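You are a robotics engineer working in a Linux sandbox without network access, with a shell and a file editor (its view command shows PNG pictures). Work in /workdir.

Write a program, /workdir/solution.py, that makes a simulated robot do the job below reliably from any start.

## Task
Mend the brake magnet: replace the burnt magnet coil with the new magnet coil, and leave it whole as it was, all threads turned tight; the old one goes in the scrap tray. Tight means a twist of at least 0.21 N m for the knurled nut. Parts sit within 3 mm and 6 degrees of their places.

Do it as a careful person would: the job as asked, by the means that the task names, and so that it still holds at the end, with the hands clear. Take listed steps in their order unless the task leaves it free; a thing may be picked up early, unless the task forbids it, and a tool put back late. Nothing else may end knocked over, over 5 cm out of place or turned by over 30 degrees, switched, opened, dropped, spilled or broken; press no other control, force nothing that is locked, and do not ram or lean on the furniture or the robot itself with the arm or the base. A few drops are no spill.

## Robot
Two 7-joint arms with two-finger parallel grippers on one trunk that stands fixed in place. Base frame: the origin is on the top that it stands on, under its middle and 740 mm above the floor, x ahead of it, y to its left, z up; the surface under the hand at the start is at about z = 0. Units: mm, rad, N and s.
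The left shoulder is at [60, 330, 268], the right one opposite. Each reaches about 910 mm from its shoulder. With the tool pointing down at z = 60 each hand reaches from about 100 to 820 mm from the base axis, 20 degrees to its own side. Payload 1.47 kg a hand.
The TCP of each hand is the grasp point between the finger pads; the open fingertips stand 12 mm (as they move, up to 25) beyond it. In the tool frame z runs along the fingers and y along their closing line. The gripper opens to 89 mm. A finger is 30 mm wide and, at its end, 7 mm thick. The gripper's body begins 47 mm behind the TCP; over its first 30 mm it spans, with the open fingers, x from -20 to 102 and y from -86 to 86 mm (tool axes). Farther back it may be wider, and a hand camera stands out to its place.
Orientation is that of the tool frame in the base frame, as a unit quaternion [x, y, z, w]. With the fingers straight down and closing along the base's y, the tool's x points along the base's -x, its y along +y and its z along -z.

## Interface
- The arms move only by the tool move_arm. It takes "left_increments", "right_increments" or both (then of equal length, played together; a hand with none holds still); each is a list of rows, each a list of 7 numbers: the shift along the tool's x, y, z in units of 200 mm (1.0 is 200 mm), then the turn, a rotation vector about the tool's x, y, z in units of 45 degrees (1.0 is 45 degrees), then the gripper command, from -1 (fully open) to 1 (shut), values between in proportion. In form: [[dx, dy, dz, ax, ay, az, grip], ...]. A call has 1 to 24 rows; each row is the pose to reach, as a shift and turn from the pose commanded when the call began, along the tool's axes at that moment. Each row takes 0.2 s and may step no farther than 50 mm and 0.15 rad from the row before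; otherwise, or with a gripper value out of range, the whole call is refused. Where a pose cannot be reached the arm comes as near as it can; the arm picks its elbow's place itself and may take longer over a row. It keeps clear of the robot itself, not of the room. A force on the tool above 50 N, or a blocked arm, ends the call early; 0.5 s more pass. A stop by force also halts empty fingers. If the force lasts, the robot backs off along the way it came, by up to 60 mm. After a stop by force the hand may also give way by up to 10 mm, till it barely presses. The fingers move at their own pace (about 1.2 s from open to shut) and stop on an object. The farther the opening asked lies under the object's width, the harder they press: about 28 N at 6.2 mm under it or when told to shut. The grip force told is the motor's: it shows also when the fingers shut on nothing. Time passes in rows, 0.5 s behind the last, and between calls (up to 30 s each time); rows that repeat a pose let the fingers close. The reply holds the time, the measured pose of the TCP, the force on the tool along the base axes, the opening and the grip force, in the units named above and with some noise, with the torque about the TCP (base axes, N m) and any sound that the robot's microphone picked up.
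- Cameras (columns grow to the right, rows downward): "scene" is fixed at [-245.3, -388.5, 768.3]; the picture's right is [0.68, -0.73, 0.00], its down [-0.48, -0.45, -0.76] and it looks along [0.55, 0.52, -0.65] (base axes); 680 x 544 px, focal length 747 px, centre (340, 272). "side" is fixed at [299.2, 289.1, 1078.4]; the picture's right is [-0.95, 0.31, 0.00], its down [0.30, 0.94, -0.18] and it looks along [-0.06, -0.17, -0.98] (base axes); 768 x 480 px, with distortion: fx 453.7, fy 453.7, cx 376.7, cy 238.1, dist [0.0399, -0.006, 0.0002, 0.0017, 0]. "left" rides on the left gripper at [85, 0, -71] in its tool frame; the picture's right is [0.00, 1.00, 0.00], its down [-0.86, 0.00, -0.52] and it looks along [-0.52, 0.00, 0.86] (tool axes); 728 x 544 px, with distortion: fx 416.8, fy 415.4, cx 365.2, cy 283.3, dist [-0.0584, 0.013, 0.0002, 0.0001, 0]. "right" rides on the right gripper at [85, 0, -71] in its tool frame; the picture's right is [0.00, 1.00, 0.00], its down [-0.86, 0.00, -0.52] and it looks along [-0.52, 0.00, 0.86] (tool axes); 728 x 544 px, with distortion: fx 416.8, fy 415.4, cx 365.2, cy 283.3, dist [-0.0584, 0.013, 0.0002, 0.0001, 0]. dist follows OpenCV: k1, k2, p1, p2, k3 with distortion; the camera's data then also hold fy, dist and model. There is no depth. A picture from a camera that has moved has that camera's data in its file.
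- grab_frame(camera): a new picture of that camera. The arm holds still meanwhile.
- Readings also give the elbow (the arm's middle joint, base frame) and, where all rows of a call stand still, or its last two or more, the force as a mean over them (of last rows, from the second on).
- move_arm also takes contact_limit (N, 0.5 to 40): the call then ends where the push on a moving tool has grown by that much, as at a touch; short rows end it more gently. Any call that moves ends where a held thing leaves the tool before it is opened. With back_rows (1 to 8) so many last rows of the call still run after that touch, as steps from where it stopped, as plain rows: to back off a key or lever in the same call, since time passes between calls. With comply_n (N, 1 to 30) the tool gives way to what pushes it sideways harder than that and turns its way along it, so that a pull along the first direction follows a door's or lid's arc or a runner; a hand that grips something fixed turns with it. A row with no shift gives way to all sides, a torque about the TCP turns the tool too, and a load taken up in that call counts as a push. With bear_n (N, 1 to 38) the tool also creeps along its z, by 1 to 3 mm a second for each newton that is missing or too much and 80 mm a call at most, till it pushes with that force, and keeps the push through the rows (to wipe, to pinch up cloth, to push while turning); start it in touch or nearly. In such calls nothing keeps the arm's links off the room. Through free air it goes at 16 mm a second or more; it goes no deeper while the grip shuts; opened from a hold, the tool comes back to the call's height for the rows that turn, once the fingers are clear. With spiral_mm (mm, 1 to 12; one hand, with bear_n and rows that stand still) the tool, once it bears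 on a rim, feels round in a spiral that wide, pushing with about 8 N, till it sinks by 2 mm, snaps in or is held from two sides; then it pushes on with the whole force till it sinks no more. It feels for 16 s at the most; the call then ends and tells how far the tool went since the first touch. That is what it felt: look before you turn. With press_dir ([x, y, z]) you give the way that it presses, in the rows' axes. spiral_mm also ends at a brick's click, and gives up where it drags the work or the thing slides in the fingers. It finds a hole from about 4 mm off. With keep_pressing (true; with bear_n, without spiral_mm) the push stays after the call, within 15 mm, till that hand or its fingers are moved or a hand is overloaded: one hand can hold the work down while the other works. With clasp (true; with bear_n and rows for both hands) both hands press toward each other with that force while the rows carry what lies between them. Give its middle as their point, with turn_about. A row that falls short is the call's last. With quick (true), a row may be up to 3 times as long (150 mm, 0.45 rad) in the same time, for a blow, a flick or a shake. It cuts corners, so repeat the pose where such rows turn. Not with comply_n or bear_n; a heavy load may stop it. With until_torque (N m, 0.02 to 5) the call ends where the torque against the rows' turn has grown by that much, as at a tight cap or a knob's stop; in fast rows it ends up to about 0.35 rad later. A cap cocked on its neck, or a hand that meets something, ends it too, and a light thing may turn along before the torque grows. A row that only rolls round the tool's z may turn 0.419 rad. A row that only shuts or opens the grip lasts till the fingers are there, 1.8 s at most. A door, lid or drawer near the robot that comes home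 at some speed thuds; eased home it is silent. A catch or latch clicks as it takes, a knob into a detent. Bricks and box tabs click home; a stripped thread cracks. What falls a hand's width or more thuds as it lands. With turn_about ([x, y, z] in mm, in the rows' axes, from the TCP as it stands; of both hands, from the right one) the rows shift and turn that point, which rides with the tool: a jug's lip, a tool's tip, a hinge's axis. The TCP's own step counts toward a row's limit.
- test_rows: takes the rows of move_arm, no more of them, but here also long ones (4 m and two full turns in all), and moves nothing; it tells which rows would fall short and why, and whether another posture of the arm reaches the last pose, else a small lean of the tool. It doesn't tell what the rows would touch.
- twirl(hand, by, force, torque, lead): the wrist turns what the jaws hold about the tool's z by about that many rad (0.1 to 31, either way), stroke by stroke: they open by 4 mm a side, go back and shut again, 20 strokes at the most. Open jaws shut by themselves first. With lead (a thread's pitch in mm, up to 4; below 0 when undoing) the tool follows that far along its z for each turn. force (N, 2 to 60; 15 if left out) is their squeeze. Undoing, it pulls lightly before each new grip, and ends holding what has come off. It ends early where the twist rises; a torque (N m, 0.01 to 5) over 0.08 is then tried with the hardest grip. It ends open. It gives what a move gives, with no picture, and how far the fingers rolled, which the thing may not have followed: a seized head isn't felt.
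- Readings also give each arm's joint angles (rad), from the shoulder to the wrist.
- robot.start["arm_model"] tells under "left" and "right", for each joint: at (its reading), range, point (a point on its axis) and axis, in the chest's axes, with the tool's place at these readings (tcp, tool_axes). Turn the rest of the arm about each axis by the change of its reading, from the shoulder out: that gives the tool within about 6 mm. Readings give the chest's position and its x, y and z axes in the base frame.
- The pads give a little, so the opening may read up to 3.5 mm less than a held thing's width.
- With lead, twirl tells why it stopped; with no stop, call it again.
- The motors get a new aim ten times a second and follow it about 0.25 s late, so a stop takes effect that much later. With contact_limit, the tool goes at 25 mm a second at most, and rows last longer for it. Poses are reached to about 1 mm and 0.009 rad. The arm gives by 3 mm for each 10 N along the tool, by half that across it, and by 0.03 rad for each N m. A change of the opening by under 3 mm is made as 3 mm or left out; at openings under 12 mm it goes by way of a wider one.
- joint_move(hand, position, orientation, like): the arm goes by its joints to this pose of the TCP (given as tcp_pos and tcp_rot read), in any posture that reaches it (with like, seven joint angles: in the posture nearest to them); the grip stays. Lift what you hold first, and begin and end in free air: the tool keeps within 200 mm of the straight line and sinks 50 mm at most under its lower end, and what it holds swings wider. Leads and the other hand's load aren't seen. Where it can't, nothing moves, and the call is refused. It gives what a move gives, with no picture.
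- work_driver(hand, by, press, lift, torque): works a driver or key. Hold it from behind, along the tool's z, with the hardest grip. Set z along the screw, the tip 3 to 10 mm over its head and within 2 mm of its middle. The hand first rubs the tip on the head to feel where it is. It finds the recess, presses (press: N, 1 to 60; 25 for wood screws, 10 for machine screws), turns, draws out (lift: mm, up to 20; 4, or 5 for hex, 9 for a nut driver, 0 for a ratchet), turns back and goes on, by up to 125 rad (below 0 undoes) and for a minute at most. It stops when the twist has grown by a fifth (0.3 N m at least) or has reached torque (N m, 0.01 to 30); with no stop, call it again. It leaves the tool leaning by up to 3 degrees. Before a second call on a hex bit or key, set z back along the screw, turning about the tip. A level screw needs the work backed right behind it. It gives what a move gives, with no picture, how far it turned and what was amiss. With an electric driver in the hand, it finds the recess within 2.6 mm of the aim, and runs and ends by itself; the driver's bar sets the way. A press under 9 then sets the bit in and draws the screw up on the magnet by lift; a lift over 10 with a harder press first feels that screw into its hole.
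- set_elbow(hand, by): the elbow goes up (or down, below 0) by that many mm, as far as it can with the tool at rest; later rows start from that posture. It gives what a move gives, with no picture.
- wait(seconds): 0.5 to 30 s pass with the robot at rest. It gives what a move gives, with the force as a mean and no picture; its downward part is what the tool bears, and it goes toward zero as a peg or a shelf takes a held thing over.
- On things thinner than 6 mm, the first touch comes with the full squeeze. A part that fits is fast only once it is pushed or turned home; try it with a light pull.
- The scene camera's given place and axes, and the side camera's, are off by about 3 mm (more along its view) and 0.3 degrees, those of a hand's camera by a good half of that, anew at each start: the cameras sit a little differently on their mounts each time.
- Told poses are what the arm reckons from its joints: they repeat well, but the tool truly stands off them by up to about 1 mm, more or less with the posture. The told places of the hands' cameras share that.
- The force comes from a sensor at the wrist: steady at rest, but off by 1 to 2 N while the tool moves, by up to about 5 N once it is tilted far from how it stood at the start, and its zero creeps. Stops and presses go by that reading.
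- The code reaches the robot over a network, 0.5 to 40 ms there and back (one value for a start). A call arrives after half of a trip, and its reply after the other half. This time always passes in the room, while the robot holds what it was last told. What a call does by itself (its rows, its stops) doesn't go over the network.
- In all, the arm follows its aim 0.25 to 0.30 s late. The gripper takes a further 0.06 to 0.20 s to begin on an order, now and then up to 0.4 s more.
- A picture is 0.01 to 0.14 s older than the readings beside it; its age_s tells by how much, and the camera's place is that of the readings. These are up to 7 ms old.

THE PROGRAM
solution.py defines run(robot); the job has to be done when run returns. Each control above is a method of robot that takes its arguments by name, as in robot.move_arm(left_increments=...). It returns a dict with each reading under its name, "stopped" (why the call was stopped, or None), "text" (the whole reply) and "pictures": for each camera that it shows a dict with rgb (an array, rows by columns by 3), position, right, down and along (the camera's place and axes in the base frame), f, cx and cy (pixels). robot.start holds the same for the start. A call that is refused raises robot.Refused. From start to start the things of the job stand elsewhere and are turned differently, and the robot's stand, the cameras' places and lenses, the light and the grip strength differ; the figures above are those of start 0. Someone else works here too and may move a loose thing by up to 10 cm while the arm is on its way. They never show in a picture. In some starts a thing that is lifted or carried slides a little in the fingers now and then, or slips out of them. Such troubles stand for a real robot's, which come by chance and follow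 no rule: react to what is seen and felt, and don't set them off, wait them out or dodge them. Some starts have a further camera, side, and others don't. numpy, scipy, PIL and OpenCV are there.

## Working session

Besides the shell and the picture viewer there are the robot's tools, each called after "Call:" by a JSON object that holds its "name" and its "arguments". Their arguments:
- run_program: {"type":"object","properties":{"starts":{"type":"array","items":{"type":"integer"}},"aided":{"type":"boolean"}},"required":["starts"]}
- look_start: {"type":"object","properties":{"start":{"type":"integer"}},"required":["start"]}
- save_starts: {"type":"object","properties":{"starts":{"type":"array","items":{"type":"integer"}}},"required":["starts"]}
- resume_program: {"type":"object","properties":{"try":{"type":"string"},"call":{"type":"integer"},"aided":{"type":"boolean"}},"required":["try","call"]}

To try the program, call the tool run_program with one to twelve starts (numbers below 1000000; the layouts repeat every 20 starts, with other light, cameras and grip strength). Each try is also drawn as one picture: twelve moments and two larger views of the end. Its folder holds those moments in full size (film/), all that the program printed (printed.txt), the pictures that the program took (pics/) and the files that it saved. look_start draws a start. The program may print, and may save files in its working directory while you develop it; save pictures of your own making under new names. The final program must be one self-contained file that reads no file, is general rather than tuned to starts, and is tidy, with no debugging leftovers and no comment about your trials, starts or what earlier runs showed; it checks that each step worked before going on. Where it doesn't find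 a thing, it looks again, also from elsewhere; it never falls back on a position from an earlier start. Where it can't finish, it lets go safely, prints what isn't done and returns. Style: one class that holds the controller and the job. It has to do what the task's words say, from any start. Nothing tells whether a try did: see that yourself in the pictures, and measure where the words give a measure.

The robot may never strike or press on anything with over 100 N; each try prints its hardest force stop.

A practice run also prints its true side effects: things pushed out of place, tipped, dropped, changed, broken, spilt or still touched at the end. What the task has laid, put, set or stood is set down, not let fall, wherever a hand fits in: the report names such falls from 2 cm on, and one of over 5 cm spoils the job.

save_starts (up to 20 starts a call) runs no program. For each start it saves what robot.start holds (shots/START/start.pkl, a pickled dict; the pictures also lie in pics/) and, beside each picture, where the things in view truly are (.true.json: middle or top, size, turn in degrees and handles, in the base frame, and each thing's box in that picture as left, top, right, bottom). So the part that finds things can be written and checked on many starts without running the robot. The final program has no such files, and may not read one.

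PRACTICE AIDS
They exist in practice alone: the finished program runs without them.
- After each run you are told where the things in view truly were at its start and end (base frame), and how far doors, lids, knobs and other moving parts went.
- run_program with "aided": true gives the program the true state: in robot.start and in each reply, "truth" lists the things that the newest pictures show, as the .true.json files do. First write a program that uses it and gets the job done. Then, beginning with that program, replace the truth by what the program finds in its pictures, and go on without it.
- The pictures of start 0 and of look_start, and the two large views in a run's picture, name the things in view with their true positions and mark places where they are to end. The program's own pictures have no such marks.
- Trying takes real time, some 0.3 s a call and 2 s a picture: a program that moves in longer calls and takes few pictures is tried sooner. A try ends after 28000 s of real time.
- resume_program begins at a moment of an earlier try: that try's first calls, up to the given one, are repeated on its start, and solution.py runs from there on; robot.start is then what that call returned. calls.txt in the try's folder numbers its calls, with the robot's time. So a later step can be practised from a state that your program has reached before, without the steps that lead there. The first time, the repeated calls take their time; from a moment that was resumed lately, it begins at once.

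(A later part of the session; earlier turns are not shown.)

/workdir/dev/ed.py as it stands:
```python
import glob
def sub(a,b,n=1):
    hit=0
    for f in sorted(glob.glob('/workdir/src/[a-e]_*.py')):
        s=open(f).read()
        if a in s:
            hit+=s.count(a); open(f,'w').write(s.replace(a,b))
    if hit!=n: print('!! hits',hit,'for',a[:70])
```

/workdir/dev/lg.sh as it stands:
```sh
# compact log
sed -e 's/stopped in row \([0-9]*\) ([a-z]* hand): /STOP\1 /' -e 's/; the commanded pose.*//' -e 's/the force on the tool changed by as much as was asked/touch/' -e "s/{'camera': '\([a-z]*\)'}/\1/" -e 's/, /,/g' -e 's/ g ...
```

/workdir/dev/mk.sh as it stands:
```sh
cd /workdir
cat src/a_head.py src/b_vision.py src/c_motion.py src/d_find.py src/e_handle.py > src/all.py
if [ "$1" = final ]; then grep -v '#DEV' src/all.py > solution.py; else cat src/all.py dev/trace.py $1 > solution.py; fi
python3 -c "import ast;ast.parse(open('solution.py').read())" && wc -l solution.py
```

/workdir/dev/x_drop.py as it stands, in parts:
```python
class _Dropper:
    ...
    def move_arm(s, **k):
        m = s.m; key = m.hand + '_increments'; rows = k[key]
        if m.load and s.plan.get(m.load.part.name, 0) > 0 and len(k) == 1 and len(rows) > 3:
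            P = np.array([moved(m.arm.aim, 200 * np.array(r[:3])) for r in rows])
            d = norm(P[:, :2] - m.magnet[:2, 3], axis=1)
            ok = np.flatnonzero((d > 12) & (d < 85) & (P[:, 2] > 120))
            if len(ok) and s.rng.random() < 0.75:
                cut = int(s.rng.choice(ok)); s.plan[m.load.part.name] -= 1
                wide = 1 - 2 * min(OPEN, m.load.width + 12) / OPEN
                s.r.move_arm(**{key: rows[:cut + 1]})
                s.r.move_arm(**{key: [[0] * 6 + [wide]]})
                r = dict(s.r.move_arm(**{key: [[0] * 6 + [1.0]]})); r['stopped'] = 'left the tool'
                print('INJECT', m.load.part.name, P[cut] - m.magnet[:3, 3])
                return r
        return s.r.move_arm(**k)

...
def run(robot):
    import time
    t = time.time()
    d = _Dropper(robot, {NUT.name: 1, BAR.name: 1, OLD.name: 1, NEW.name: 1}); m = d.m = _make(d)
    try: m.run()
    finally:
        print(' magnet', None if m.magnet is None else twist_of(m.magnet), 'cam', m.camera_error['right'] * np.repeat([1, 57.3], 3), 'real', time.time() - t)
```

```bash
cd /workdir; sh dev/lg.sh runs/038_start30 175 | grep -v -e ' test ' -e candidate -e '  level' -e holed | awk '/SET \[250/{f=1} f' | grep -v 'look_from' | uniq | head -90; sh dev/lg.sh runs/038_start22 175 | grep -B9 -A8 'was missed' | grep -v look_from
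```

```text
SET [250. 160.   7.] [-0. -0.  1.]
   grip right [ 0.    0.   19.06  3.14  0.    0.  ] 34.0 True 0.16324754298534794
  .101 196s r jaws<approach<pick<put_aside n1 p=[250.1,159.4,170.5] yaw=149.9 t=0 F=[-0.1,0.0,-0.2] Tz=0.0 w=48.1 q3=-0.1
  .103 198s r travel<approach<pick<put_aside n8 p=[245.4,-0.2,169.7] yaw=90.0 t=0 F=[-0.5,0.1,-0.3] Tz=-0.01 w=48.1 q3=-0.2
  .104 pic right picture<approach<pick<put_aside
  .105 201s r slide<pick<put_aside n10 p=[245.4,0.8,113.1] yaw=90.1 t=0 F=[-0.1,0.1,-0.1] Tz=0.0 w=48.1 q3=-0.2
  .106 pic right picture<see_in_hand<learn_bias<pick
   in hand keeper bar [ 0.53  0.1  -0.6   0.    0.42  0.04] 0.59
  .107 203s r jaws<pick<put_aside n1 p=[245.6,1.1,113.0] yaw=89.8 t=0 F=[-0.6,-0.5,1.5] Tz=-0.03 w=34.0 q3=-0.2
  .109 205s r slide<lift<pick<put_aside n5 p=[245.6,0.4,170.0] yaw=89.8 t=0 F=[-0.3,0.3,-5.0] Tz=-0.01 w=34.0 q3=-0.2
  .111 210s r travel<set_down<set_down<park n20 p=[318.9,-119.6,253.1] yaw=179.8 t=0 F=[-0.4,0.1,-0.6] Tz=0.01 w=0.0 q3=-0.6 heard: thud STOP20 the held thing left the tool
trying again: the keeper bar slipped out of the fingers
  .112 211s r jaws<stand_clear n1 p=[318.9,-119.5,253.2] yaw=179.8 t=0 F=[-0.3,0.1,-0.1] Tz=0.0 w=14.1 q3=-0.6
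  .113 212s r slide<rise_to<stand_clear n2 p=[318.8,-120.0,277.9] yaw=179.8 t=0 F=[-0.4,0.0,-0.4] Tz=0.0 w=14.1 q3=-0.6
looking for the keeper bar
  .114 214s r jaws<look_round<search<locate n1 p=[318.8,-120.0,277.9] yaw=179.9 t=0 F=[-0.3,-0.1,-0.4] Tz=0.0 w=88.8 q3=-0.6
   TRUE {'name': 'keeper bar','centre': [326.0,-123.0,8.0],'yaw': 2.0,'tilt': 0,'foot_top_z': [0.0,16.0]}
   likeness [0.41 0.35 0.87 0.35]
   found [ 327.07 -121.65    7.98] [-0. -0.  1.] 0.8395234007588817
   grip right [ 0.    0.   19.06  3.14  0.    0.  ] 34.0 True 0.7988157022227247
  .135 241s r jaws<approach<pick<fetch n1 p=[294.5,-185.7,229.9] yaw=249.2 t=0 F=[-0.2,0.3,-0.1] Tz=-0.01 w=47.7 q3=0.4
  .136 245s r travel<approach<pick<fetch n20 p=[311.0,-155.6,277.7] yaw=27.8 t=0 F=[-0.1,0.3,0.0] Tz=-0.01 w=47.7 q3=-0.0
  .137 250s r travel<approach<pick<fetch n20 p=[326.5,-121.4,278.3] yaw=181.8 t=0 F=[-0.5,0.3,-0.3] Tz=-0.01 w=47.7 q3=-0.5
  .138 251s r travel<approach<pick<fetch n3 p=[327.1,-121.9,170.6] yaw=181.6 t=0 F=[-0.5,0.2,-0.4] Tz=-0.01 w=47.7 q3=-0.6
  .139 pic right picture<approach<pick<fetch
   likeness [0.43 0.35 0.87 0.35]
   grip right [-16.22  -0.   -23.86  -0.    -0.52  -0.  ] 34.0 False 31.461956723939277
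  .141 254s r jaws<approach<pick<fetch n1 p=[327.1,-121.8,169.7] yaw=181.6 t=0 F=[-0.2,0.4,-0.1] Tz=-0.01 w=47.7 q3=-0.6
  .142 255s r travel<approach<pick<fetch n6 p=[267.1,-124.0,161.4] yaw=181.2 t=30 F=[-0.8,0.0,-0.8] Tz=-0.01 w=47.7 q3=-0.1
  .143 pic right picture<approach<pick<fetch
   likeness [0.46 0.35 0.87 0.35]
  .144 257s r travel<approach<pick<fetch n1 p=[267.2,-123.8,161.6] yaw=181.9 t=30 F=[-0.3,-0.1,-0.5] Tz=0.0 w=47.7 q3=-0.1
  .145 263s r slide<pick<fetch<bring_over_stud n24 p=[339.7,-122.3,36.6] yaw=181.9 t=30 F=[-1.0,0.2,-0.9] Tz=-0.02 w=47.7 q3=-0.1
  .146 264s r slide<pick<fetch<bring_over_stud n1 p=[342.9,-122.2,32.0] yaw=181.9 t=30 F=[-0.6,0.2,-0.5] Tz=-0.02 w=47.7 q3=-0.1
  .147 265s r jaws<pick<fetch<bring_over_stud n1 p=[342.7,-122.2,32.0] yaw=181.9 t=30 F=[-1.3,1.2,-0.8] Tz=-0.04 w=34.0 q3=-0.1
  .149 268s r slide<lift<pick<fetch n12 p=[342.6,-122.6,169.8] yaw=181.9 t=30 F=[-0.5,0.6,-5.1] Tz=-0.05 w=34.0 q3=-0.2
  .151 273s r travel<set_down<set_down<park n20 p=[340.1,-130.3,340.1] yaw=128.3 t=9 F=[-0.3,-0.2,0.0] Tz=-0.02 w=0.0 q3=-0.3 heard: thud STOP19 the held thing left the tool
trying again: the keeper bar slipped out of the fingers
  .152 274s r jaws<stand_clear n1 p=[340.3,-130.6,340.1] yaw=128.3 t=9 F=[-0.1,-0.1,-0.2] Tz=-0.01 w=14.1 q3=-0.3
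  .153 275s r slide<rise_to<stand_clear n1 p=[340.0,-130.6,344.6] yaw=128.3 t=9 F=[-0.3,0.4,-0.1] Tz=0.0 w=14.1 q3=-0.3
looking for the keeper bar
  .154 277s r jaws<look_round<search<locate n1 p=[340.1,-130.5,344.6] yaw=128.3 t=9 F=[-0.4,0.2,-0.2] Tz=-0.01 w=88.8 q3=-0.3
   TRUE {'name': 'keeper bar','centre': [331.0,-91.0,8.0],'yaw': -108.0,'tilt': 180,'foot_top_z': [0.0,16.0]}
   likeness [-0.09  0.35  0.02  0.35]
   found [331.67 -90.01   7.98] [ 0. -0.  1.] 0.7252849391763003
   grip right [-30.     0.    19.06   3.14   0.     0.  ] 34.0 False 5.1851819680727536
  .174 303s r jaws<approach<pick<fetch n1 p=[299.0,-174.5,230.3] yaw=250.0 t=0 F=[-0.1,0.3,-0.5] Tz=0.01 w=48.3 q3=0.4
  .175 307s r travel<approach<pick<fetch n20 p=[317.8,-132.8,278.8] yaw=26.7 t=0 F=[-0.6,-0.1,-0.5] Tz=0.0 w=48.3 q3=-0.0
  .176 310s r travel<approach<pick<fetch n9 p=[322.5,-119.1,170.2] yaw=72.2 t=0 F=[0.1,0.0,-0.4] Tz=0.01 w=48.3 q3=-0.2
  .177 pic right picture<approach<pick<fetch
   likeness [-0.09  0.35  0.01  0.35]
  .178 311s r travel<approach<pick<fetch n1 p=[324.1,-119.0,170.6] yaw=72.6 t=0 F=[-0.1,0.2,-0.4] Tz=0.0 w=48.3 q3=-0.2
  .179 318s r slide<pick<fetch<bring_over_stud n24 p=[323.8,-118.5,27.4] yaw=72.6 t=0 F=[-0.2,0.0,-0.4] Tz=0.0 w=48.3 q3=-0.2
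  .180 319s r jaws<pick<fetch<bring_over_stud n1 p=[323.4,-118.9,27.2] yaw=72.6 t=0 F=[-1.5,0.2,1.1] Tz=-0.03 w=34.0 q3=-0.2
  .182 320s r slide<lift<pick<fetch n12 p=[323.9,-118.6,86.9] yaw=72.6 t=0 F=[-0.5,0.3,-0.3] Tz=-0.01 w=0.0 q3=-0.2 STOP6 the held thing left the tool
trying again: the keeper bar slipped out of the fingers
  .183 321s r jaws<stand_clear n1 p=[324.0,-118.5,86.9] yaw=72.6 t=0 F=[-0.3,0.2,0.0] Tz=0.0 w=14.1 q3=-0.2
  .184 323s r slide<rise_to<stand_clear n5 p=[323.9,-118.9,170.7] yaw=72.6 t=0 F=[-0.1,0.2,-0.2] Tz=0.0 w=14.1 q3=-0.1
looking for the keeper bar
  .185 325s r jaws<look_round<search<locate n1 p=[323.9,-118.9,170.2] yaw=72.6 t=0 F=[-0.3,0.4,-0.3] Tz=0.0 w=88.8 q3=-0.1
   likeness [-0.14  0.35 -0.05  0.35]
   found [332.08 -90.76   7.99] [0. 0. 1.] 0.7107254329185855
   grip right [ 0.    0.   19.06  3.14  0.    0.  ] 34.0 True 5.145827940498323
  .207 355s r jaws<approach<pick<fetch n1 p=[310.8,-156.6,230.2] yaw=251.4 t=0 F=[-0.4,0.1,-0.6] Tz=0.0 w=47.7 q3=0.2
  .208 360s r travel<approach<pick<fetch n20 p=[327.7,-108.5,278.4] yaw=27.2 t=0 F=[-0.3,0.1,-0.9] Tz=0.0 w=47.7 q3=-0.2
  .209 362s r travel<approach<pick<fetch n9 p=[332.2,-91.2,170.3] yaw=72.2 t=0 F=[-0.3,0.4,-0.3] Tz=0.01 w=47.7 q3=-0.3
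  .210 pic right picture<approach<pick<fetch
   likeness [-0.29  0.35 -0.1   0.35]
  .211 363s r travel<approach<pick<fetch n1 p=[332.8,-90.4,170.4] yaw=72.0 t=0 F=[-0.3,0.3,-0.4] Tz=0.0 w=47.7 q3=-0.3
  .212 370s r slide<pick<fetch<bring_over_stud n24 p=[331.7,-91.3,26.5] yaw=72.0 t=0 F=[-0.2,0.2,-0.6] Tz=0.0 w=47.7 q3=-0.3
  .213 371s r jaws<pick<fetch<bring_over_stud n1 p=[332.2,-91.2,26.5] yaw=72.4 t=0 F=[-0.6,-1.4,1.4] Tz=0.04 w=34.0 q3=-0.3
  .215 374s r slide<lift<pick<fetch n12 p=[332.5,-91.4,169.7] yaw=72.4 t=0 F=[-0.4,0.3,-4.7] Tz=0.0 w=34.0 q3=-0.4
  .217 377s r travel<bring_over_stud<put_on n11 p=[245.5,-0.1,175.3] yaw=90.2 t=0 F=[-0.4,0.3,-4.7] Tz=-0.01 w=34.0 q3=-0.2
  .218 pic right picture<see_in_hand<regauge<bring_over_stud
   TRUE held [ 0.15 -0.5  18.3 ] 180
   in hand keeper bar [-1.54  0.21  1.09 -0.   -0.54 -0.29] 0.67
   held [-0.79  0.21 19.57] [ 0.01 -0.   -1.  ]
  .219 378s r travel<bring_over_stud<put_on n1 p=[245.3,0.5,149.8] yaw=89.7 t=1 F=[-0.2,0.3,-4.7] Tz=0.01 w=34.0 q3=-0.2
  .220 382s r slide<lower<put_on n14 p=[245.8,0.6,112.9] yaw=89.7 t=0 F=[-2.0,-0.8,-1.7] Tz=0.05 w=34.0 q3=-0.2 STOP14 touch
   left -0.6725117662875704
  .221 383s r jaws<let_go<put_on n1 p=[246.0,0.7,112.8] yaw=89.7 t=1 F=[-0.1,0.1,-0.6] Tz=0.0 w=47.7 q3=-0.2
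  .222 384s r slide<let_go<put_on n3 p=[245.9,-0.2,169.9] yaw=89.7 t=1 F=[-0.2,0.3,-0.5] Tz=0.0 w=47.7 q3=-0.1
  .223 pic right picture<check_home<put_on
   home keeper bar [ 0.77 -0.38 -0.13 -0.01  0.   -0.  ] 0.43810648375934674
 magnet [245.91   0.56  -0.01   0.     0.     1.57] cam [ 1.22  0.59 -0.88  0.24  0.16  0.09]
  .123 221s r travel<approach<pick<fetch n11 p=[334.1,-52.4,161.5] yaw=120.7 t=30 F=[-0.6,-0.3,-0.2] Tz=0.0 w=47.5 q3=0.4
  .124 pic right picture<approach<pick<fetch
   likeness [0.92 0.35 0.52 0.35]
  .125 222s r travel<approach<pick<fetch n1 p=[334.2,-52.7,161.9] yaw=120.7 t=30 F=[-0.2,-0.3,0.1] Tz=-0.02 w=47.5 q3=0.4
  .126 228s r slide<pick<fetch<bring_over_stud n24 p=[369.0,-113.0,41.4] yaw=120.6 t=30 F=[0.0,-0.4,0.4] Tz=-0.03 w=47.5 q3=0.3
  .127 229s r slide<pick<fetch<bring_over_stud n2 p=[372.5,-117.5,32.0] yaw=120.6 t=30 F=[-0.1,0.0,0.4] Tz=-0.03 w=47.5 q3=0.3
  .128 231s r jaws<pick<fetch<bring_over_stud n1 p=[372.7,-117.6,32.0] yaw=120.6 t=30 F=[-0.1,-0.2,0.1] Tz=-0.03 w=0.0 q3=0.3
  .129 232s r jaws<pick<fetch<bring_over_stud n1 p=[372.6,-117.6,32.0] yaw=120.6 t=30 F=[0.0,-0.2,0.2] Tz=-0.04 w=47.9 q3=0.3
  .130 235s r slide<pick<fetch<bring_over_stud n8 p=[334.1,-53.3,161.8] yaw=120.7 t=30 F=[0.0,-0.5,0.1] Tz=-0.03 w=47.9 q3=0.4
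trying again: the keeper bar was missed
  .131 236s r jaws<stand_clear n1 p=[334.2,-53.3,161.8] yaw=120.7 t=30 F=[-0.1,-0.4,0.2] Tz=-0.02 w=61.9 q3=0.4
  .132 237s r slide<rise_to<stand_clear n2 p=[334.4,-53.0,186.7] yaw=120.8 t=30 F=[0.1,-0.5,0.2] Tz=-0.03 w=61.9 q3=0.4
looking for the keeper bar
  .133 238s r jaws<look_round<search<locate n1 p=[334.5,-52.9,186.7] yaw=120.8 t=30 F=[0.0,-0.4,0.5] Tz=-0.03 w=88.9 q3=0.4
   TRUE {'name': 'keeper bar','centre': [353.0,-203.0,8.0],'yaw': -57.0,'tilt': 0,'foot_top_z': [0.0,16.0]}
```

```bash
cd /workdir; python3 - <<'E'
import sys; sys.path.insert(0,'/workdir/dev')
from ed import sub
sub('abs(shift) / 30 +','abs(shift) / 5 +')
E
sed -i 's/{NUT.name: 1, BAR.name: 1, OLD.name: 1, NEW.name: 1}/{NUT.name: 0, BAR.name: 1, OLD.name: 1, NEW.name: 2}/; s/s.rng.random() < 0.75/s.rng.random() < 0.95/; s/(d < 85)/(d < 110)/' dev/x_drop.py; sh dev/mk.sh dev/x_drop.py
```

```text
1574 solution.py
```

Call:
{"name": "run_program", "arguments": {"starts": [41,43,46,49], "aided": true}}

```text
start 41: the program ran to its end; ended at 900 s after 3039 calls; force stops 0; side effects: none; picture: runs/039_start41/film.png
truly, at the start (base frame, mm): magnet coil middle [178.0, 240.0, 24.0], turned -163.0 degrees; keeper bar middle [245.0, 0.0, 94.0], turned -90.0 degrees; knurled nut middle [245.0, 0.0, 109.0], turned -90.0 degrees; burnt magnet coil middle [245.0, 0.0, 58.0], turned -90.0 degrees; scrap tray top [250.0, -250.0, 4.0], turned -90.0 degrees; leaflet middle [573.0, 201.0, 133.0], turned -106.0 degrees; scrap tray middle [250.0, -250.0, 15.0], turned -90.0 degrees; brake motor middle [598.0, -370.0, 82.0], turned -82.0 degrees
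truly, at the end (base frame, mm): magnet coil middle [184.0, 243.0, 24.0], turned -165.0 degrees; keeper bar middle [419.0, 65.0, 8.0], turned -110.0 degrees; knurled nut middle [361.0, 0.0, 7.0], turned 45.0 degrees; burnt magnet coil middle [255.0, -256.0, 33.0], turned 88.0 degrees; leaflet middle [577.0, 201.0, 133.0], turned -105.0 degrees
INJECT keeper bar [ 25.64  53.79 278.  ]
trying again: the keeper bar slipped out of the fingers
MOVED leaflet ([573.0, 201.0, 133.0], -106.0, 0) ([577.0, 201.0, 133.0], -105.0, 0) by call 118
INJECT burnt coil [  29.95 -101.8   185.  ]
trying again: the burnt coil slipped out of the fingers
MOVED scrap tray ([250.0, -250.0, 15.0], -90.0, 0) ([249.0, -255.0, 15.0], -91.0, 0) by call 151
trying again: the new coil slipped out of the fingers
trying again: the hand was held up on its way
trying again: the hand was held up on its way
trying again: the hand was held up on its way
trying again: the hand was held up on its way
trying again: the hand was held up on its way
trying again: the hand was held up on its way
trying again: the hand was held up on its way
trying again: the hand was held up on its way
trying again: the hand was held up on its way
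stopped: it went wrong too often
not done: put the new coil on the core; put the keeper bar back; screw the nut on tight

start 43: the program ran to its end; ended at 1074 s after 679 calls; force stops 0; side effects: brake coil was dropped, not set down; brake burnt was dropped, not set down; brake keeper was dropped, not set down; picture: runs/039_start43/film.png
truly, at the start (base frame, mm): magnet coil middle [158.0, 169.0, 24.0], turned 29.0 degrees; keeper bar middle [245.0, 150.0, 94.0], turned -90.0 degrees; knurled nut middle [245.0, 150.0, 109.0], turned -90.0 degrees; burnt magnet coil middle [245.0, 150.0, 58.0], turned -90.0 degrees; scrap tray top [250.0, -100.0, 4.0], turned -90.0 degrees; leaflet middle [490.0, 330.0, 133.0], turned -86.0 degrees; scrap tray middle [250.0, -100.0, 15.0], turned -90.0 degrees
truly, at the end (base frame, mm): magnet coil middle [245.0, 149.0, 58.0], turned 90.0 degrees; keeper bar middle [245.0, 149.0, 94.0], turned -90.0 degrees; knurled nut middle [245.0, 150.0, 109.0], turned -167.0 degrees; burnt magnet coil middle [242.0, -105.0, 31.0], turned -4.0 degrees; scrap tray top [249.0, -106.0, 4.0], turned -91.0 degrees; scrap tray middle [249.0, -106.0, 15.0], turned -91.0 degrees; leaflet middle [529.0, 338.0, 133.0], turned -75.0 degrees
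trying again: the knurled nut slipped out of the fingers
INJECT keeper bar [ 23.72 -16.33 319.82]
trying again: the keeper bar slipped out of the fingers
MOVED leaflet ([490.0, 330.0, 133.0], -86.0, 0) ([526.0, 336.0, 133.0], -76.0, 0) by call 142
INJECT burnt coil [ 16.64 -78.3  182.28]
trying again: the burnt coil slipped out of the fingers
MOVED scrap tray ([250.0, -100.0, 15.0], -90.0, 0) ([249.0, -106.0, 15.0], -91.0, 0) by call 178
INJECT new coil [-87.06  19.64 170.01]
trying again: the new coil slipped out of the fingers
INJECT new coil [-79.16  17.71 146.46]
trying again: the new coil slipped out of the fingers
trying again: the keeper bar was missed
MOVED leaflet ([526.0, 336.0, 133.0], -76.0, 0) ([527.0, 337.0, 133.0], -76.0, 0) by call 471
trying again: the keeper bar was missed
MOVED leaflet ([527.0, 337.0, 133.0], -76.0, 0) ([528.0, 338.0, 133.0], -76.0, 0) by call 505
trying again: the keeper bar was missed
MOVED leaflet ([528.0, 338.0, 133.0], -76.0, 0) ([529.0, 338.0, 133.0], -75.0, 0) by call 536
trying again: the knurled nut slipped out of the fingers
the nut took a twist of 0.32 N m

start 46: the program ran to its end; ended at 878 s after 657 calls; force stops 0; side effects: none; picture: runs/039_start46/film.png
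truly, at the start (base frame, mm): magnet coil middle [189.0, 278.0, 24.0], turned -72.0 degrees; keeper bar middle [245.0, 100.0, 94.0], turned -90.0 degrees; knurled nut middle [245.0, 100.0, 109.0], turned -90.0 degrees; burnt magnet coil middle [245.0, 100.0, 58.0], turned -90.0 degrees; scrap tray top [250.0, -150.0, 4.0], turned -90.0 degrees; leaflet middle [548.0, 178.0, 133.0], turned -94.0 degrees; scrap tray middle [250.0, -150.0, 15.0], turned -90.0 degrees; brake motor middle [598.0, -270.0, 82.0], turned -82.0 degrees
truly, at the end (base frame, mm): magnet coil middle [319.0, 280.0, 29.0], turned 94.0 degrees; keeper bar middle [430.0, 91.0, 8.0], turned -152.0 degrees; knurled nut middle [361.0, 39.0, 7.0], turned 43.0 degrees; burnt magnet coil middle [259.0, -151.0, 28.0], turned 180.0 degrees; scrap tray top [250.0, -150.0, 4.0], turned -90.0 degrees; leaflet middle [602.0, 183.0, 133.0], turned -85.0 degrees; scrap tray middle [250.0, -150.0, 15.0], turned -90.0 degrees
INJECT keeper bar [ 26.32  29.37 320.1 ]
trying again: the keeper bar slipped out of the fingers
MOVED leaflet ([548.0, 178.0, 133.0], -94.0, 0) ([602.0, 183.0, 133.0], -85.0, 0) by call 129
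INJECT burnt coil [ 14.53 -53.05 178.18]
trying again: the burnt coil slipped out of the fingers
INJECT new coil [ 23.84  84.24 172.  ]
trying again: the new coil slipped out of the fingers
stopped: the new coil was not found
not done: put the new coil on the core; put the keeper bar back; screw the nut on tight

start 49: the program ran to its end; ended at 1122 s after 715 calls; force stops 0; side effects: brake burnt was dropped, not set down; brake coil was dropped, not set down; brake keeper was dropped, not set down; picture: runs/039_start49/film.png
truly, at the start (base frame, mm): magnet coil middle [391.0, 114.0, 24.0], turned 79.0 degrees; keeper bar middle [245.0, 100.0, 94.0], turned -90.0 degrees; knurled nut middle [245.0, 100.0, 109.0], turned -90.0 degrees; burnt magnet coil middle [245.0, 100.0, 58.0], turned -90.0 degrees; scrap tray top [250.0, -150.0, 4.0], turned -90.0 degrees; brake motor middle [598.0, -270.0, 82.0], turned -82.0 degrees; leaflet middle [609.0, 169.0, 133.0], turned -77.0 degrees; scrap tray middle [250.0, -150.0, 15.0], turned -90.0 degrees
truly, at the end (base frame, mm): magnet coil middle [401.0, -158.0, 27.0], turned -8.0 degrees; keeper bar middle [359.0, 264.0, 8.0], turned 138.0 degrees; knurled nut middle [360.0, 11.0, 7.0], turned 42.0 degrees; burnt magnet coil middle [256.0, -150.0, 28.0], turned 90.0 degrees; scrap tray top [250.0, -151.0, 4.0], turned -90.0 degrees; leaflet middle [609.0, 169.0, 133.0], turned -77.0 degrees; scrap tray middle [250.0, -151.0, 15.0], turned -90.0 degrees
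INJECT keeper bar [ 29.91  41.3  246.  ]
trying again: the keeper bar slipped out of the fingers
trying again: the arm did not get where it was sent
INJECT burnt coil [ 14.18 -52.81 178.18]
trying again: the burnt coil slipped out of the fingers
MOVED scrap tray ([250.0, -150.0, 15.0], -90.0, 0) ([250.0, -151.0, 15.0], -90.0, 0) by call 177
INJECT new coil [ 49.84 -32.16 278.  ]
trying again: the new coil slipped out of the fingers
stopped: the new coil was not found
not done: put the new coil on the core; put the keeper bar back; screw the nut on tight
```

```bash
cd /workdir; wc -l src/*.py; cat src/a_head.py src/b_vision.py
```

```text
   179 src/a_head.py
  1487 src/all.py
   158 src/b_vision.py
   310 src/c_motion.py
   324 src/d_find.py
   516 src/e_handle.py
  2974 total
"""Mend the brake magnet: swap its burnt coil for the new one and close it up again.

Lengths are in mm. Poses are 4 x 4 matrices in the base frame. A part's own frame has its
origin in its middle, z up and x along the magnet's long side when it is in place.
"""
from itertools import groupby, islice, product
from types import SimpleNamespace as Record

import cv2
import numpy as np
from numpy.linalg import inv, norm
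from scipy import ndimage
from scipy.spatial import KDTree
from scipy.spatial.transform import Rotation


def pose(x=0.0, y=0.0, z=0.0, yaw=0.0, pitch=0.0, roll=0.0):
    """A pose from a place and angles in degrees."""
    matrix = np.eye(4)
    matrix[:3, :3] = Rotation.from_euler("ZYX", [yaw, pitch, roll], degrees=True).as_matrix()
    matrix[:3, 3] = x, y, z
    return matrix


def screw(twist):
    """A pose from a shift and a rotation vector."""
    matrix = pose(*twist[:3])
    matrix[:3, :3] = Rotation.from_rotvec(twist[3:]).as_matrix()
    return matrix


def twist_of(matrix):
    """The shift and the rotation vector of a pose."""
    return np.r_[matrix[:3, 3], Rotation.from_matrix(matrix[:3, :3]).as_rotvec()]


def at_height(matrix, height):
    return pose(z=height - matrix[2, 3]) @ matrix


def distance(first, second):
    """How far two poses are apart, a degree counting as about a millimetre."""
    return norm(twist_of(inv(first) @ second) * np.repeat([1, 60], 3))


def tilt_of(matrix):
    """The degrees by which a pose's z is off pointing down."""
    return np.degrees(np.arccos(np.clip(-matrix[2, 2], -1, 1)))


def underside(part, where):
    """How far a part reaches below its middle at this pose."""
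    up = abs(where[2, :3])
    return (up @ part.size if part is not NUT else norm(up[:2]) * part.size[0] + up[2] * part.size[2]) / 2


def settles(part, axis):
    """The slant in degrees from which a part surely falls back to stand along this axis."""
    return 0.84 * np.degrees(np.arctan(np.delete(part.size, axis).min() / part.size[axis]))


def moved(matrix, points):
    return points @ matrix[:3, :3].T + matrix[:3, 3]


def wrapped(degrees):
    return (degrees + 180.0) % 360.0 - 180.0


def angle_of(vector):
    return np.degrees(np.arctan2(vector[1], vector[0]))


def grid(low, high, step):
    """Points that fill a box, its faces included, with an index for each of its axes."""
    axes = [np.linspace(a, b, int(np.ceil((b - a) / step)) + 1) for a, b in zip(low, high)]
    return np.stack(np.meshgrid(*axes, indexing="ij"), -1)


def lattice(low, high, step):
    """The points of a grid as a plain list."""
    return grid(low, high, step).reshape(-1, len(low))


def face(top, colour, *rims):
    """The top face of a thing, as points of its edges, its coloured area and its holes.

    The first rim is the outline, the others are holes. Each is a rounded rectangle: (middle
    along x, half length, half width, corner radius, depth of the edge under the top, further
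    depth of the edge that shows where the side is turned to the camera).
    """
    edges, depths = [], []
    plane = lattice((*np.negative(rims[0][1:3]), top), (*rims[0][1:3], top), 1.5)
    for number, (middle, half_x, half_y, radius, depth, side) in enumerate(rims):
        sign = -1 if number else 1
        core = np.array([half_x, half_y]) - radius
        angles = np.linspace(0, 2 * np.pi, 721)
        normals = np.c_[np.cos(angles), np.sin(angles)]
        line = np.sign(normals.round(9)) * core + radius * normals
        length = np.r_[0, np.cumsum(norm(np.diff(line, axis=0), axis=1))]
        count = max(12, 4 * int(length[-1] / 8))
        stations = (np.arange(count) + 0.5) * length[-1] / count
        x, y, angle = (np.interp(stations, length, values) for values in (*line.T, angles))
        zero = np.zeros(count)
        edges.append(np.c_[x + middle, y, zero + top - depth,
                           sign * np.cos(angle), sign * np.sin(angle), zero, zero + side])
        depths.append(sign * (radius - norm(np.maximum(abs(plane[:, :2] - (middle, 0)) - core, 0), axis=1)))
    edges = np.vstack(edges)
    return Record(top=top, colour=colour, points=edges[:, :3], normals=edges[:, 3:6], side=edges[:, 6],
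                  area=plane[np.min(depths, axis=0) > 1], round=rims[0][1] == rims[0][3],
                  holes=plane[np.min(depths[1:] or [0 * depths[0]], axis=0) < -1])


def plain_face(top, colour, half_x, half_y):
    """A face without holes. What lies round it takes their place, and has to look unlike it."""
    plain = face(top, colour, (0, half_x, half_y, 1.5, 0.7, 0))
    plain.holes = plain.points + 3 * plain.normals
    return plain


FLANGE = (0, 26.8, 28.3, 8.0, 0.1, 1.7), (0, 14.6, 17.6, 1.5, 0.0, 0.0)
# seat: height of a part's middle on the magnet; flanks: its flat sides, each with its pose on it
NUT = Record(name="knurled nut", size=np.array([29.0, 29.0, 14.0]), seat=109.0, flanks=[],
             face=face(7.0, "brass", (0, 14.3, 14.3, 14.3, 0.8, 0), (0, 4.2, 4.2, 4.2, 0.7, 0)))
BAR = Record(name="keeper bar", size=np.array([112.0, 34.0, 16.0]), seat=94.0,
             flanks=[(plain_face(17.0, "steel", 55.9, 7.9), pose(roll=90)),
                     (plain_face(56.0, "steel", 7.9, 16.9), pose(pitch=90))],
             face=face(8.0, "steel", (0, 55.9, 16.9, 1.5, 0.7, 0), (0, 4.6, 4.6, 4.6, 1.0, 0),
                       (49, 3.5, 3.5, 3.5, 1.0, 0), (-49, 3.5, 3.5, 3.5, 1.0, 0)))
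OLD = Record(name="burnt coil", size=np.array([54.0, 57.0, 48.0]), seat=58.0, flanks=[],
             face=face(24.0, "burnt", *FLANGE))
NEW = Record(name="new coil", size=OLD.size, seat=OLD.seat, flanks=[], face=face(24.0, "cream", *FLANGE))
TRAY = Record(name="scrap tray", size=np.array([150.0, 120.0, 30.0]),
              face=face(15.0, "red", (0, 74.8, 59.8, 9.0, 1.5, 0.0)))
PARTS = NUT, BAR, OLD, NEW, TRAY
CORE = [((-78, -38, 0), (78, 38, 18)), ((-60, -22, 0), (60, 22, 34)),
        ((-57, -17, 0), (57, 17, 95)), ((-4, -4, 0), (4, 4, 115))]
TAB = (18.5, 20.0, 24.0), (21.5, 23.0, 25.5)        # a box round one of a coil's two terminals
TRAY_FLOOR = 4.0
NUT_GRIP = 19.5         # from the nut's middle up to the TCP
PITCH = 1.25            # of the stud's thread
STROKE = 178.0          # degrees that the nut is turned with one grip
TIGHT = 0.21            # N m
HOVER = 170.0           # height of the TCP at which hand and load clear the magnet
HIGH = 345.0            # and at which they clear all that stands on the table
LEAN = 71.0, 32.0       # degrees that the hand can lean over the table, with its camera up and down
OPEN = 89.0
CELL = 10.0
AIR = grid((0, -720, 5), (800, 720, 285), CELL)
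SURVEY = ((250, 0, 190), (240, 190, 212), (270, 200, 90), (350, 190, 10), (260, 130, -40),
          (380, -80, 0), (270, -110, 90))       # x, y and yaw of the right hand's viewpoints
LEVEL = 5, 5, 0.01, 1e-4, 1e-4, 0.1                 # how far a fit may move a thing that lies flat
WORK_AREA = (-20.0, -600.0), (700.0, 600.0)
Setback = InterruptedError      # a step went wrong and may be tried again


class MagnetRepair:
    """The controller of both arms and the job that they do."""

    def __init__(self, robot):
        self.robot, self.reply = robot, robot.start
        self.camera_error = {camera: np.zeros(6) for camera in robot.start["pictures"]}
        chest = pose(*robot.start["chest position"])
        chest[:3, :3] = np.transpose(robot.start["chest axes"])
        self.arms = {}
        for self.hand, side in (("left", 1), ("right", -1)):
            shoulder = moved(chest, np.array(robot.start["arm_model"][self.hand]["point"][0]))
            self.arms[self.hand] = Record(side=side, shoulder=shoulder[:2], aim=self.tcp(), opening=OPEN)
        self.open_air = np.zeros(AIR.shape[:3], bool)
        self.strange = AIR[..., 2] < AIR[..., 2].max()
        self.magnet = None      # on the table, under the stud
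        self.stains = None      # the pattern on the top of the bar
        self.sweep = None       # the hand's yaw halfway through a stroke on the nut
        self.where = {part.name: None for part in PARTS}    # each thing's pose, where it is known
        self.lost_at = {}       # its last pose otherwise
        self.bias = {}          # what turns a held part's pose as seen into its true one, by hand and seat
        self.tried = []         # the tool poses set out for since a part was last picked up
        self.load = None        # the part in the fingers, and its pose in the tool frame

    # ------------------------------------------------------------------ pictures

    @staticmethod
    def read_picture(picture, camera):
        """A view: the picture, its lens, its told pose and what colour each pixel has."""
        axes = np.array([picture["right"], picture["down"], picture["along"]], float).T
        told = pose(*picture["position"])
        told[:3, :3] = Rotation.from_matrix(axes).as_matrix()
        image = np.asarray(picture["rgb"], np.float32)
        tones = np.log(cv2.GaussianBlur(image, (0, 0), 0.8) + 6.0)
        red, green, blue = cv2.split(tones)
        cool, warm = green - red, green - blue
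        table = (cool > 0.16) & (warm > 0.15 * cool) & (warm < cool + 0.15) & (green > 3.8)
        light, olive = (layer - (np.median(layer[table]) if table.any() else usual)
                        for layer, usual in ((green, 4.8), (warm - cool / 3, 0.1)))
        plain = (abs(cool) < 0.17) & (warm > -0.12) & (warm < 0.4)
        colours = {"table": table & (cv2.GaussianBlur(olive, (0, 0), 1.5) < 0.055),
                   "brass": (warm > 0.33) & (cool < 0.08) & (cool > -0.4) & (light > -0.9),
                   "red": (cool < -0.3) & (warm < 0.35) & (red > 4.0),
                   "cream": plain & (light > -0.05),
                   "steel": plain & (light > -0.8),
                   "burnt": (cool < 0.03) & (cool > -0.45) & (light < -0.35)}
        return Record(camera=camera, told=told, image=image, tones=tones, colours=colours,
                      size=np.array(image.shape[1::-1]),
                      focus=np.array([picture["f"], picture.get("fy", picture["f"])], float),
                      centre=np.array([picture["cx"], picture["cy"]], float),
                      dist=np.array(picture.get("dist", np.zeros(5)), float))

    def camera_pose(self, view):
        return view.told @ screw(self.camera_error[view.camera])

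    def project(self, view, points, camera=None):
        """Pixels of base-frame points, and which of them lie in the picture."""
        local = moved(inv(self.camera_pose(view) if camera is None else camera), points)
        x, y = np.moveaxis(local[..., :2] / np.maximum(local[..., 2:], 1.0), -1, 0)
        k1, k2, p1, p2, k3 = view.dist
        square = x * x + y * y
        gain = 1 + square * (k1 + square * (k2 + square * k3))
        pixels = np.stack([x * gain + 2 * p1 * x * y + p2 * (square + 2 * x * x),
                           y * gain + 2 * p2 * x * y + p1 * (square + 2 * y * y)], -1)
        pixels = pixels * view.focus + view.centre
        inside = np.all((pixels > 1) & (pixels < view.size - 2), -1)
        return pixels, inside & (local[..., 2] > 20) & (square < 2)

    def sample(self, view, layer, points):
        """What a layer of the view holds in each point's line of sight; 0 outside the picture."""
        pixels, inside = self.project(view, points)
        values = np.zeros(inside.shape + layer.shape[2:], layer.dtype)
        column, row = pixels[inside].round().astype(int).T
        values[inside] = layer[row, column]
        return values

    def shows(self, view, colour, points):
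        return self.sample(view, view.colours[colour], points)

    def detect(self, view, face, frame, low, high):
        """The best matches (score, pose) of a face on a thing whose middle is in a frame's xy plane.

        The picture is redrawn as seen square on to the face's plane, between the corners low
        and high, and searched for the face's edges and colour at every turn.
        """
        radii = norm(face.points[:, :2], axis=1)
        step = max(1.5, radii.max() / 30)
        half = int(radii.max() / step) + 2
        xs, ys = (np.arange(a - half * step, b + half * step, step) for a, b in zip(low, high))
        plane = moved(frame, np.stack(np.meshgrid(xs, ys, [face.top]), -1)[:, :, 0])
        colour = self.shows(view, face.colour, plane).astype(np.float32)
        if colour.sum() * step ** 2 < 0.6 * len(face.area):
            return []
        pixels, inside = self.project(view, plane)
        picture = cv2.remap(np.sqrt(view.image), pixels.astype(np.float32), None, cv2.INTER_LINEAR,
                            borderMode=cv2.BORDER_REPLICATE)
        picture = cv2.GaussianBlur(picture, (0, 0), 0.8)
        slope = cv2.Sobel(picture, -1, 1, 0) + 1j * cv2.Sobel(picture, -1, 0, 1)
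        field = (slope ** 2).sum(-1) * inside
        field /= abs(field) + 30.0
        layers = [layer.astype(np.float32) for layer in (field.real, field.imag)] + [colour]

        def respond(layer, points, weights):
            kernel = np.zeros((2 * half + 1, 2 * half + 1), np.float32)
            column, row = (points / step + half).round().astype(int).T
            np.add.at(kernel, (row, column), weights / len(points))
            return cv2.filter2D(layer, -1, kernel, borderType=cv2.BORDER_CONSTANT)

        best, best_yaw = np.zeros(colour.shape), np.zeros(colour.shape)
        for yaw in np.arange(0, 180, 180 if face.round else 150 * step / radii.max()):
            turn = pose(yaw=yaw)[:2, :2].T
            points = face.points[:, :2] @ turn
            direction = (face.normals[:, :2] @ turn @ (1, 1j)) ** 2
            edges = respond(layers[0], points, direction.real) + respond(layers[1], points, direction.imag)
            score = edges * respond(layers[2], face.area[:, :2] @ turn, 1.0)
            best_yaw[score > best] = yaw
            best = np.maximum(best, score)
        peaks = (best > 0.3) & (best >= cv2.dilate(best, np.ones((half, half))))
        matches = [(best[r, c], frame @ pose(xs[c], ys[r], 0, best_yaw[r, c])) for r, c in np.argwhere(peaks)]
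        return sorted(matches, key=lambda match: -match[0])[:3]

    def trace_edges(self, view, face, where, reach):
        """Find the face's edges in a view within reach of where they are expected.

        Returns the model points, the pixels found, the edges' normals in mm per pixel and weights.
        """
        eye = moved(inv(where), self.camera_pose(view)[:3, 3])
        facing = ((eye - face.points) * face.normals).sum(1) > 0
        points = face.points - np.outer(facing * face.side, (0, 0, 1))
        offsets = np.arange(-reach - 0.6, reach + 0.61, 0.1)
        along = np.cross(face.normals, (0, 0, 1))
        probes = (points[:, None, None] + offsets[:, None, None] * face.normals[:, None, None]
                  + np.linspace(-1, 1, 5)[:, None] * along[:, None, None])
        pixels, inside = self.project(view, moved(where, probes))
        profile = cv2.remap(view.image, pixels.reshape(len(points), -1, 2).astype(np.float32),
                            None, cv2.INTER_LINEAR).reshape(*inside.shape, 3).mean(2)
        middle = pixels[:, :, 2]
        scale = norm(middle[:, -1] - middle[:, 0], axis=1) / (offsets[-1] - offsets[0])
        width = max(1.5, 8.0 / np.median(scale))
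        smooth = cv2.GaussianBlur(profile, (0, 1), width, borderType=cv2.BORDER_REPLICATE)
        contrast = norm(np.gradient(smooth, axis=1), axis=2) * width * 2.5
        peak = np.argmax(contrast * np.exp(-0.5 * (offsets / reach) ** 2), axis=1)
        rows = np.arange(len(points))
        for _ in range(4):
            around = np.clip(peak[:, None] + (-1, 0, 1), 0, len(offsets) - 1)
            peak = around[rows, np.argmax(contrast[rows[:, None], around], axis=1)]
        tangent = pixels[rows, peak, -1] - pixels[rows, peak, 0]
        normal = tangent[:, ::-1] * (1, -1) / (norm(tangent, axis=1) * scale + 1e-9)[:, None]
        strength = contrast[rows, peak] ** 2 / (profile.mean((1, 2)) + 10)
        weight = strength / (strength + 4.0) * inside.all((1, 2))
        return points, middle[rows, peak], normal, weight

    def fit(self, sightings, start, spread, calibrate=False):
        """Refine a pose so that the edges of faces meet those in views: (pose, quality).

        sightings holds (view, face, its pose in the fitted frame) and spread how far each of the
        six pose values may stray. With calibrate, the camera's mounting error is fitted as well.
        """
        camera = sightings[0][0].camera
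        prior = np.r_[spread, [2.0] * 3 + [0.004] * 3 if calibrate else []] ** -2.0
        values = np.zeros(len(prior))

        def misses(values, traces):
            where = start @ screw(values[:6])
            error = screw(values[6:] if calibrate else self.camera_error[camera])
            return np.concatenate([
                ((self.project(view, moved(where @ mount, points), view.told @ error)[0] - found) * normal).sum(1)
                for view, mount, points, found, normal, _ in traces])

        for reach in (4.0, 2.4, 1.6, 0.9, 0.7):
            traces = [(view, mount, *self.trace_edges(view, shape, start @ screw(values[:6]) @ mount, reach))
                      for view, shape, mount in sightings]
            strength = np.concatenate([trace[-1] for trace in traces])
            for _ in range(3):
                miss = misses(values, traces)
                slopes = np.array([misses(values + step, traces) - miss for step in 1e-4 * np.eye(len(values))]) / 1e-4
                weighted = slopes * strength / (1 + (miss / (0.35 * reach)) ** 2) / 0.5 ** 2
                values -= np.linalg.solve(weighted @ slopes.T + np.diag(prior), weighted @ miss + prior * values)
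            if calibrate:
                self.camera_error[camera] = values[6:].copy()
        return start @ screw(values[:6]), np.mean(strength * (abs(misses(values, traces)) < 0.5))
```

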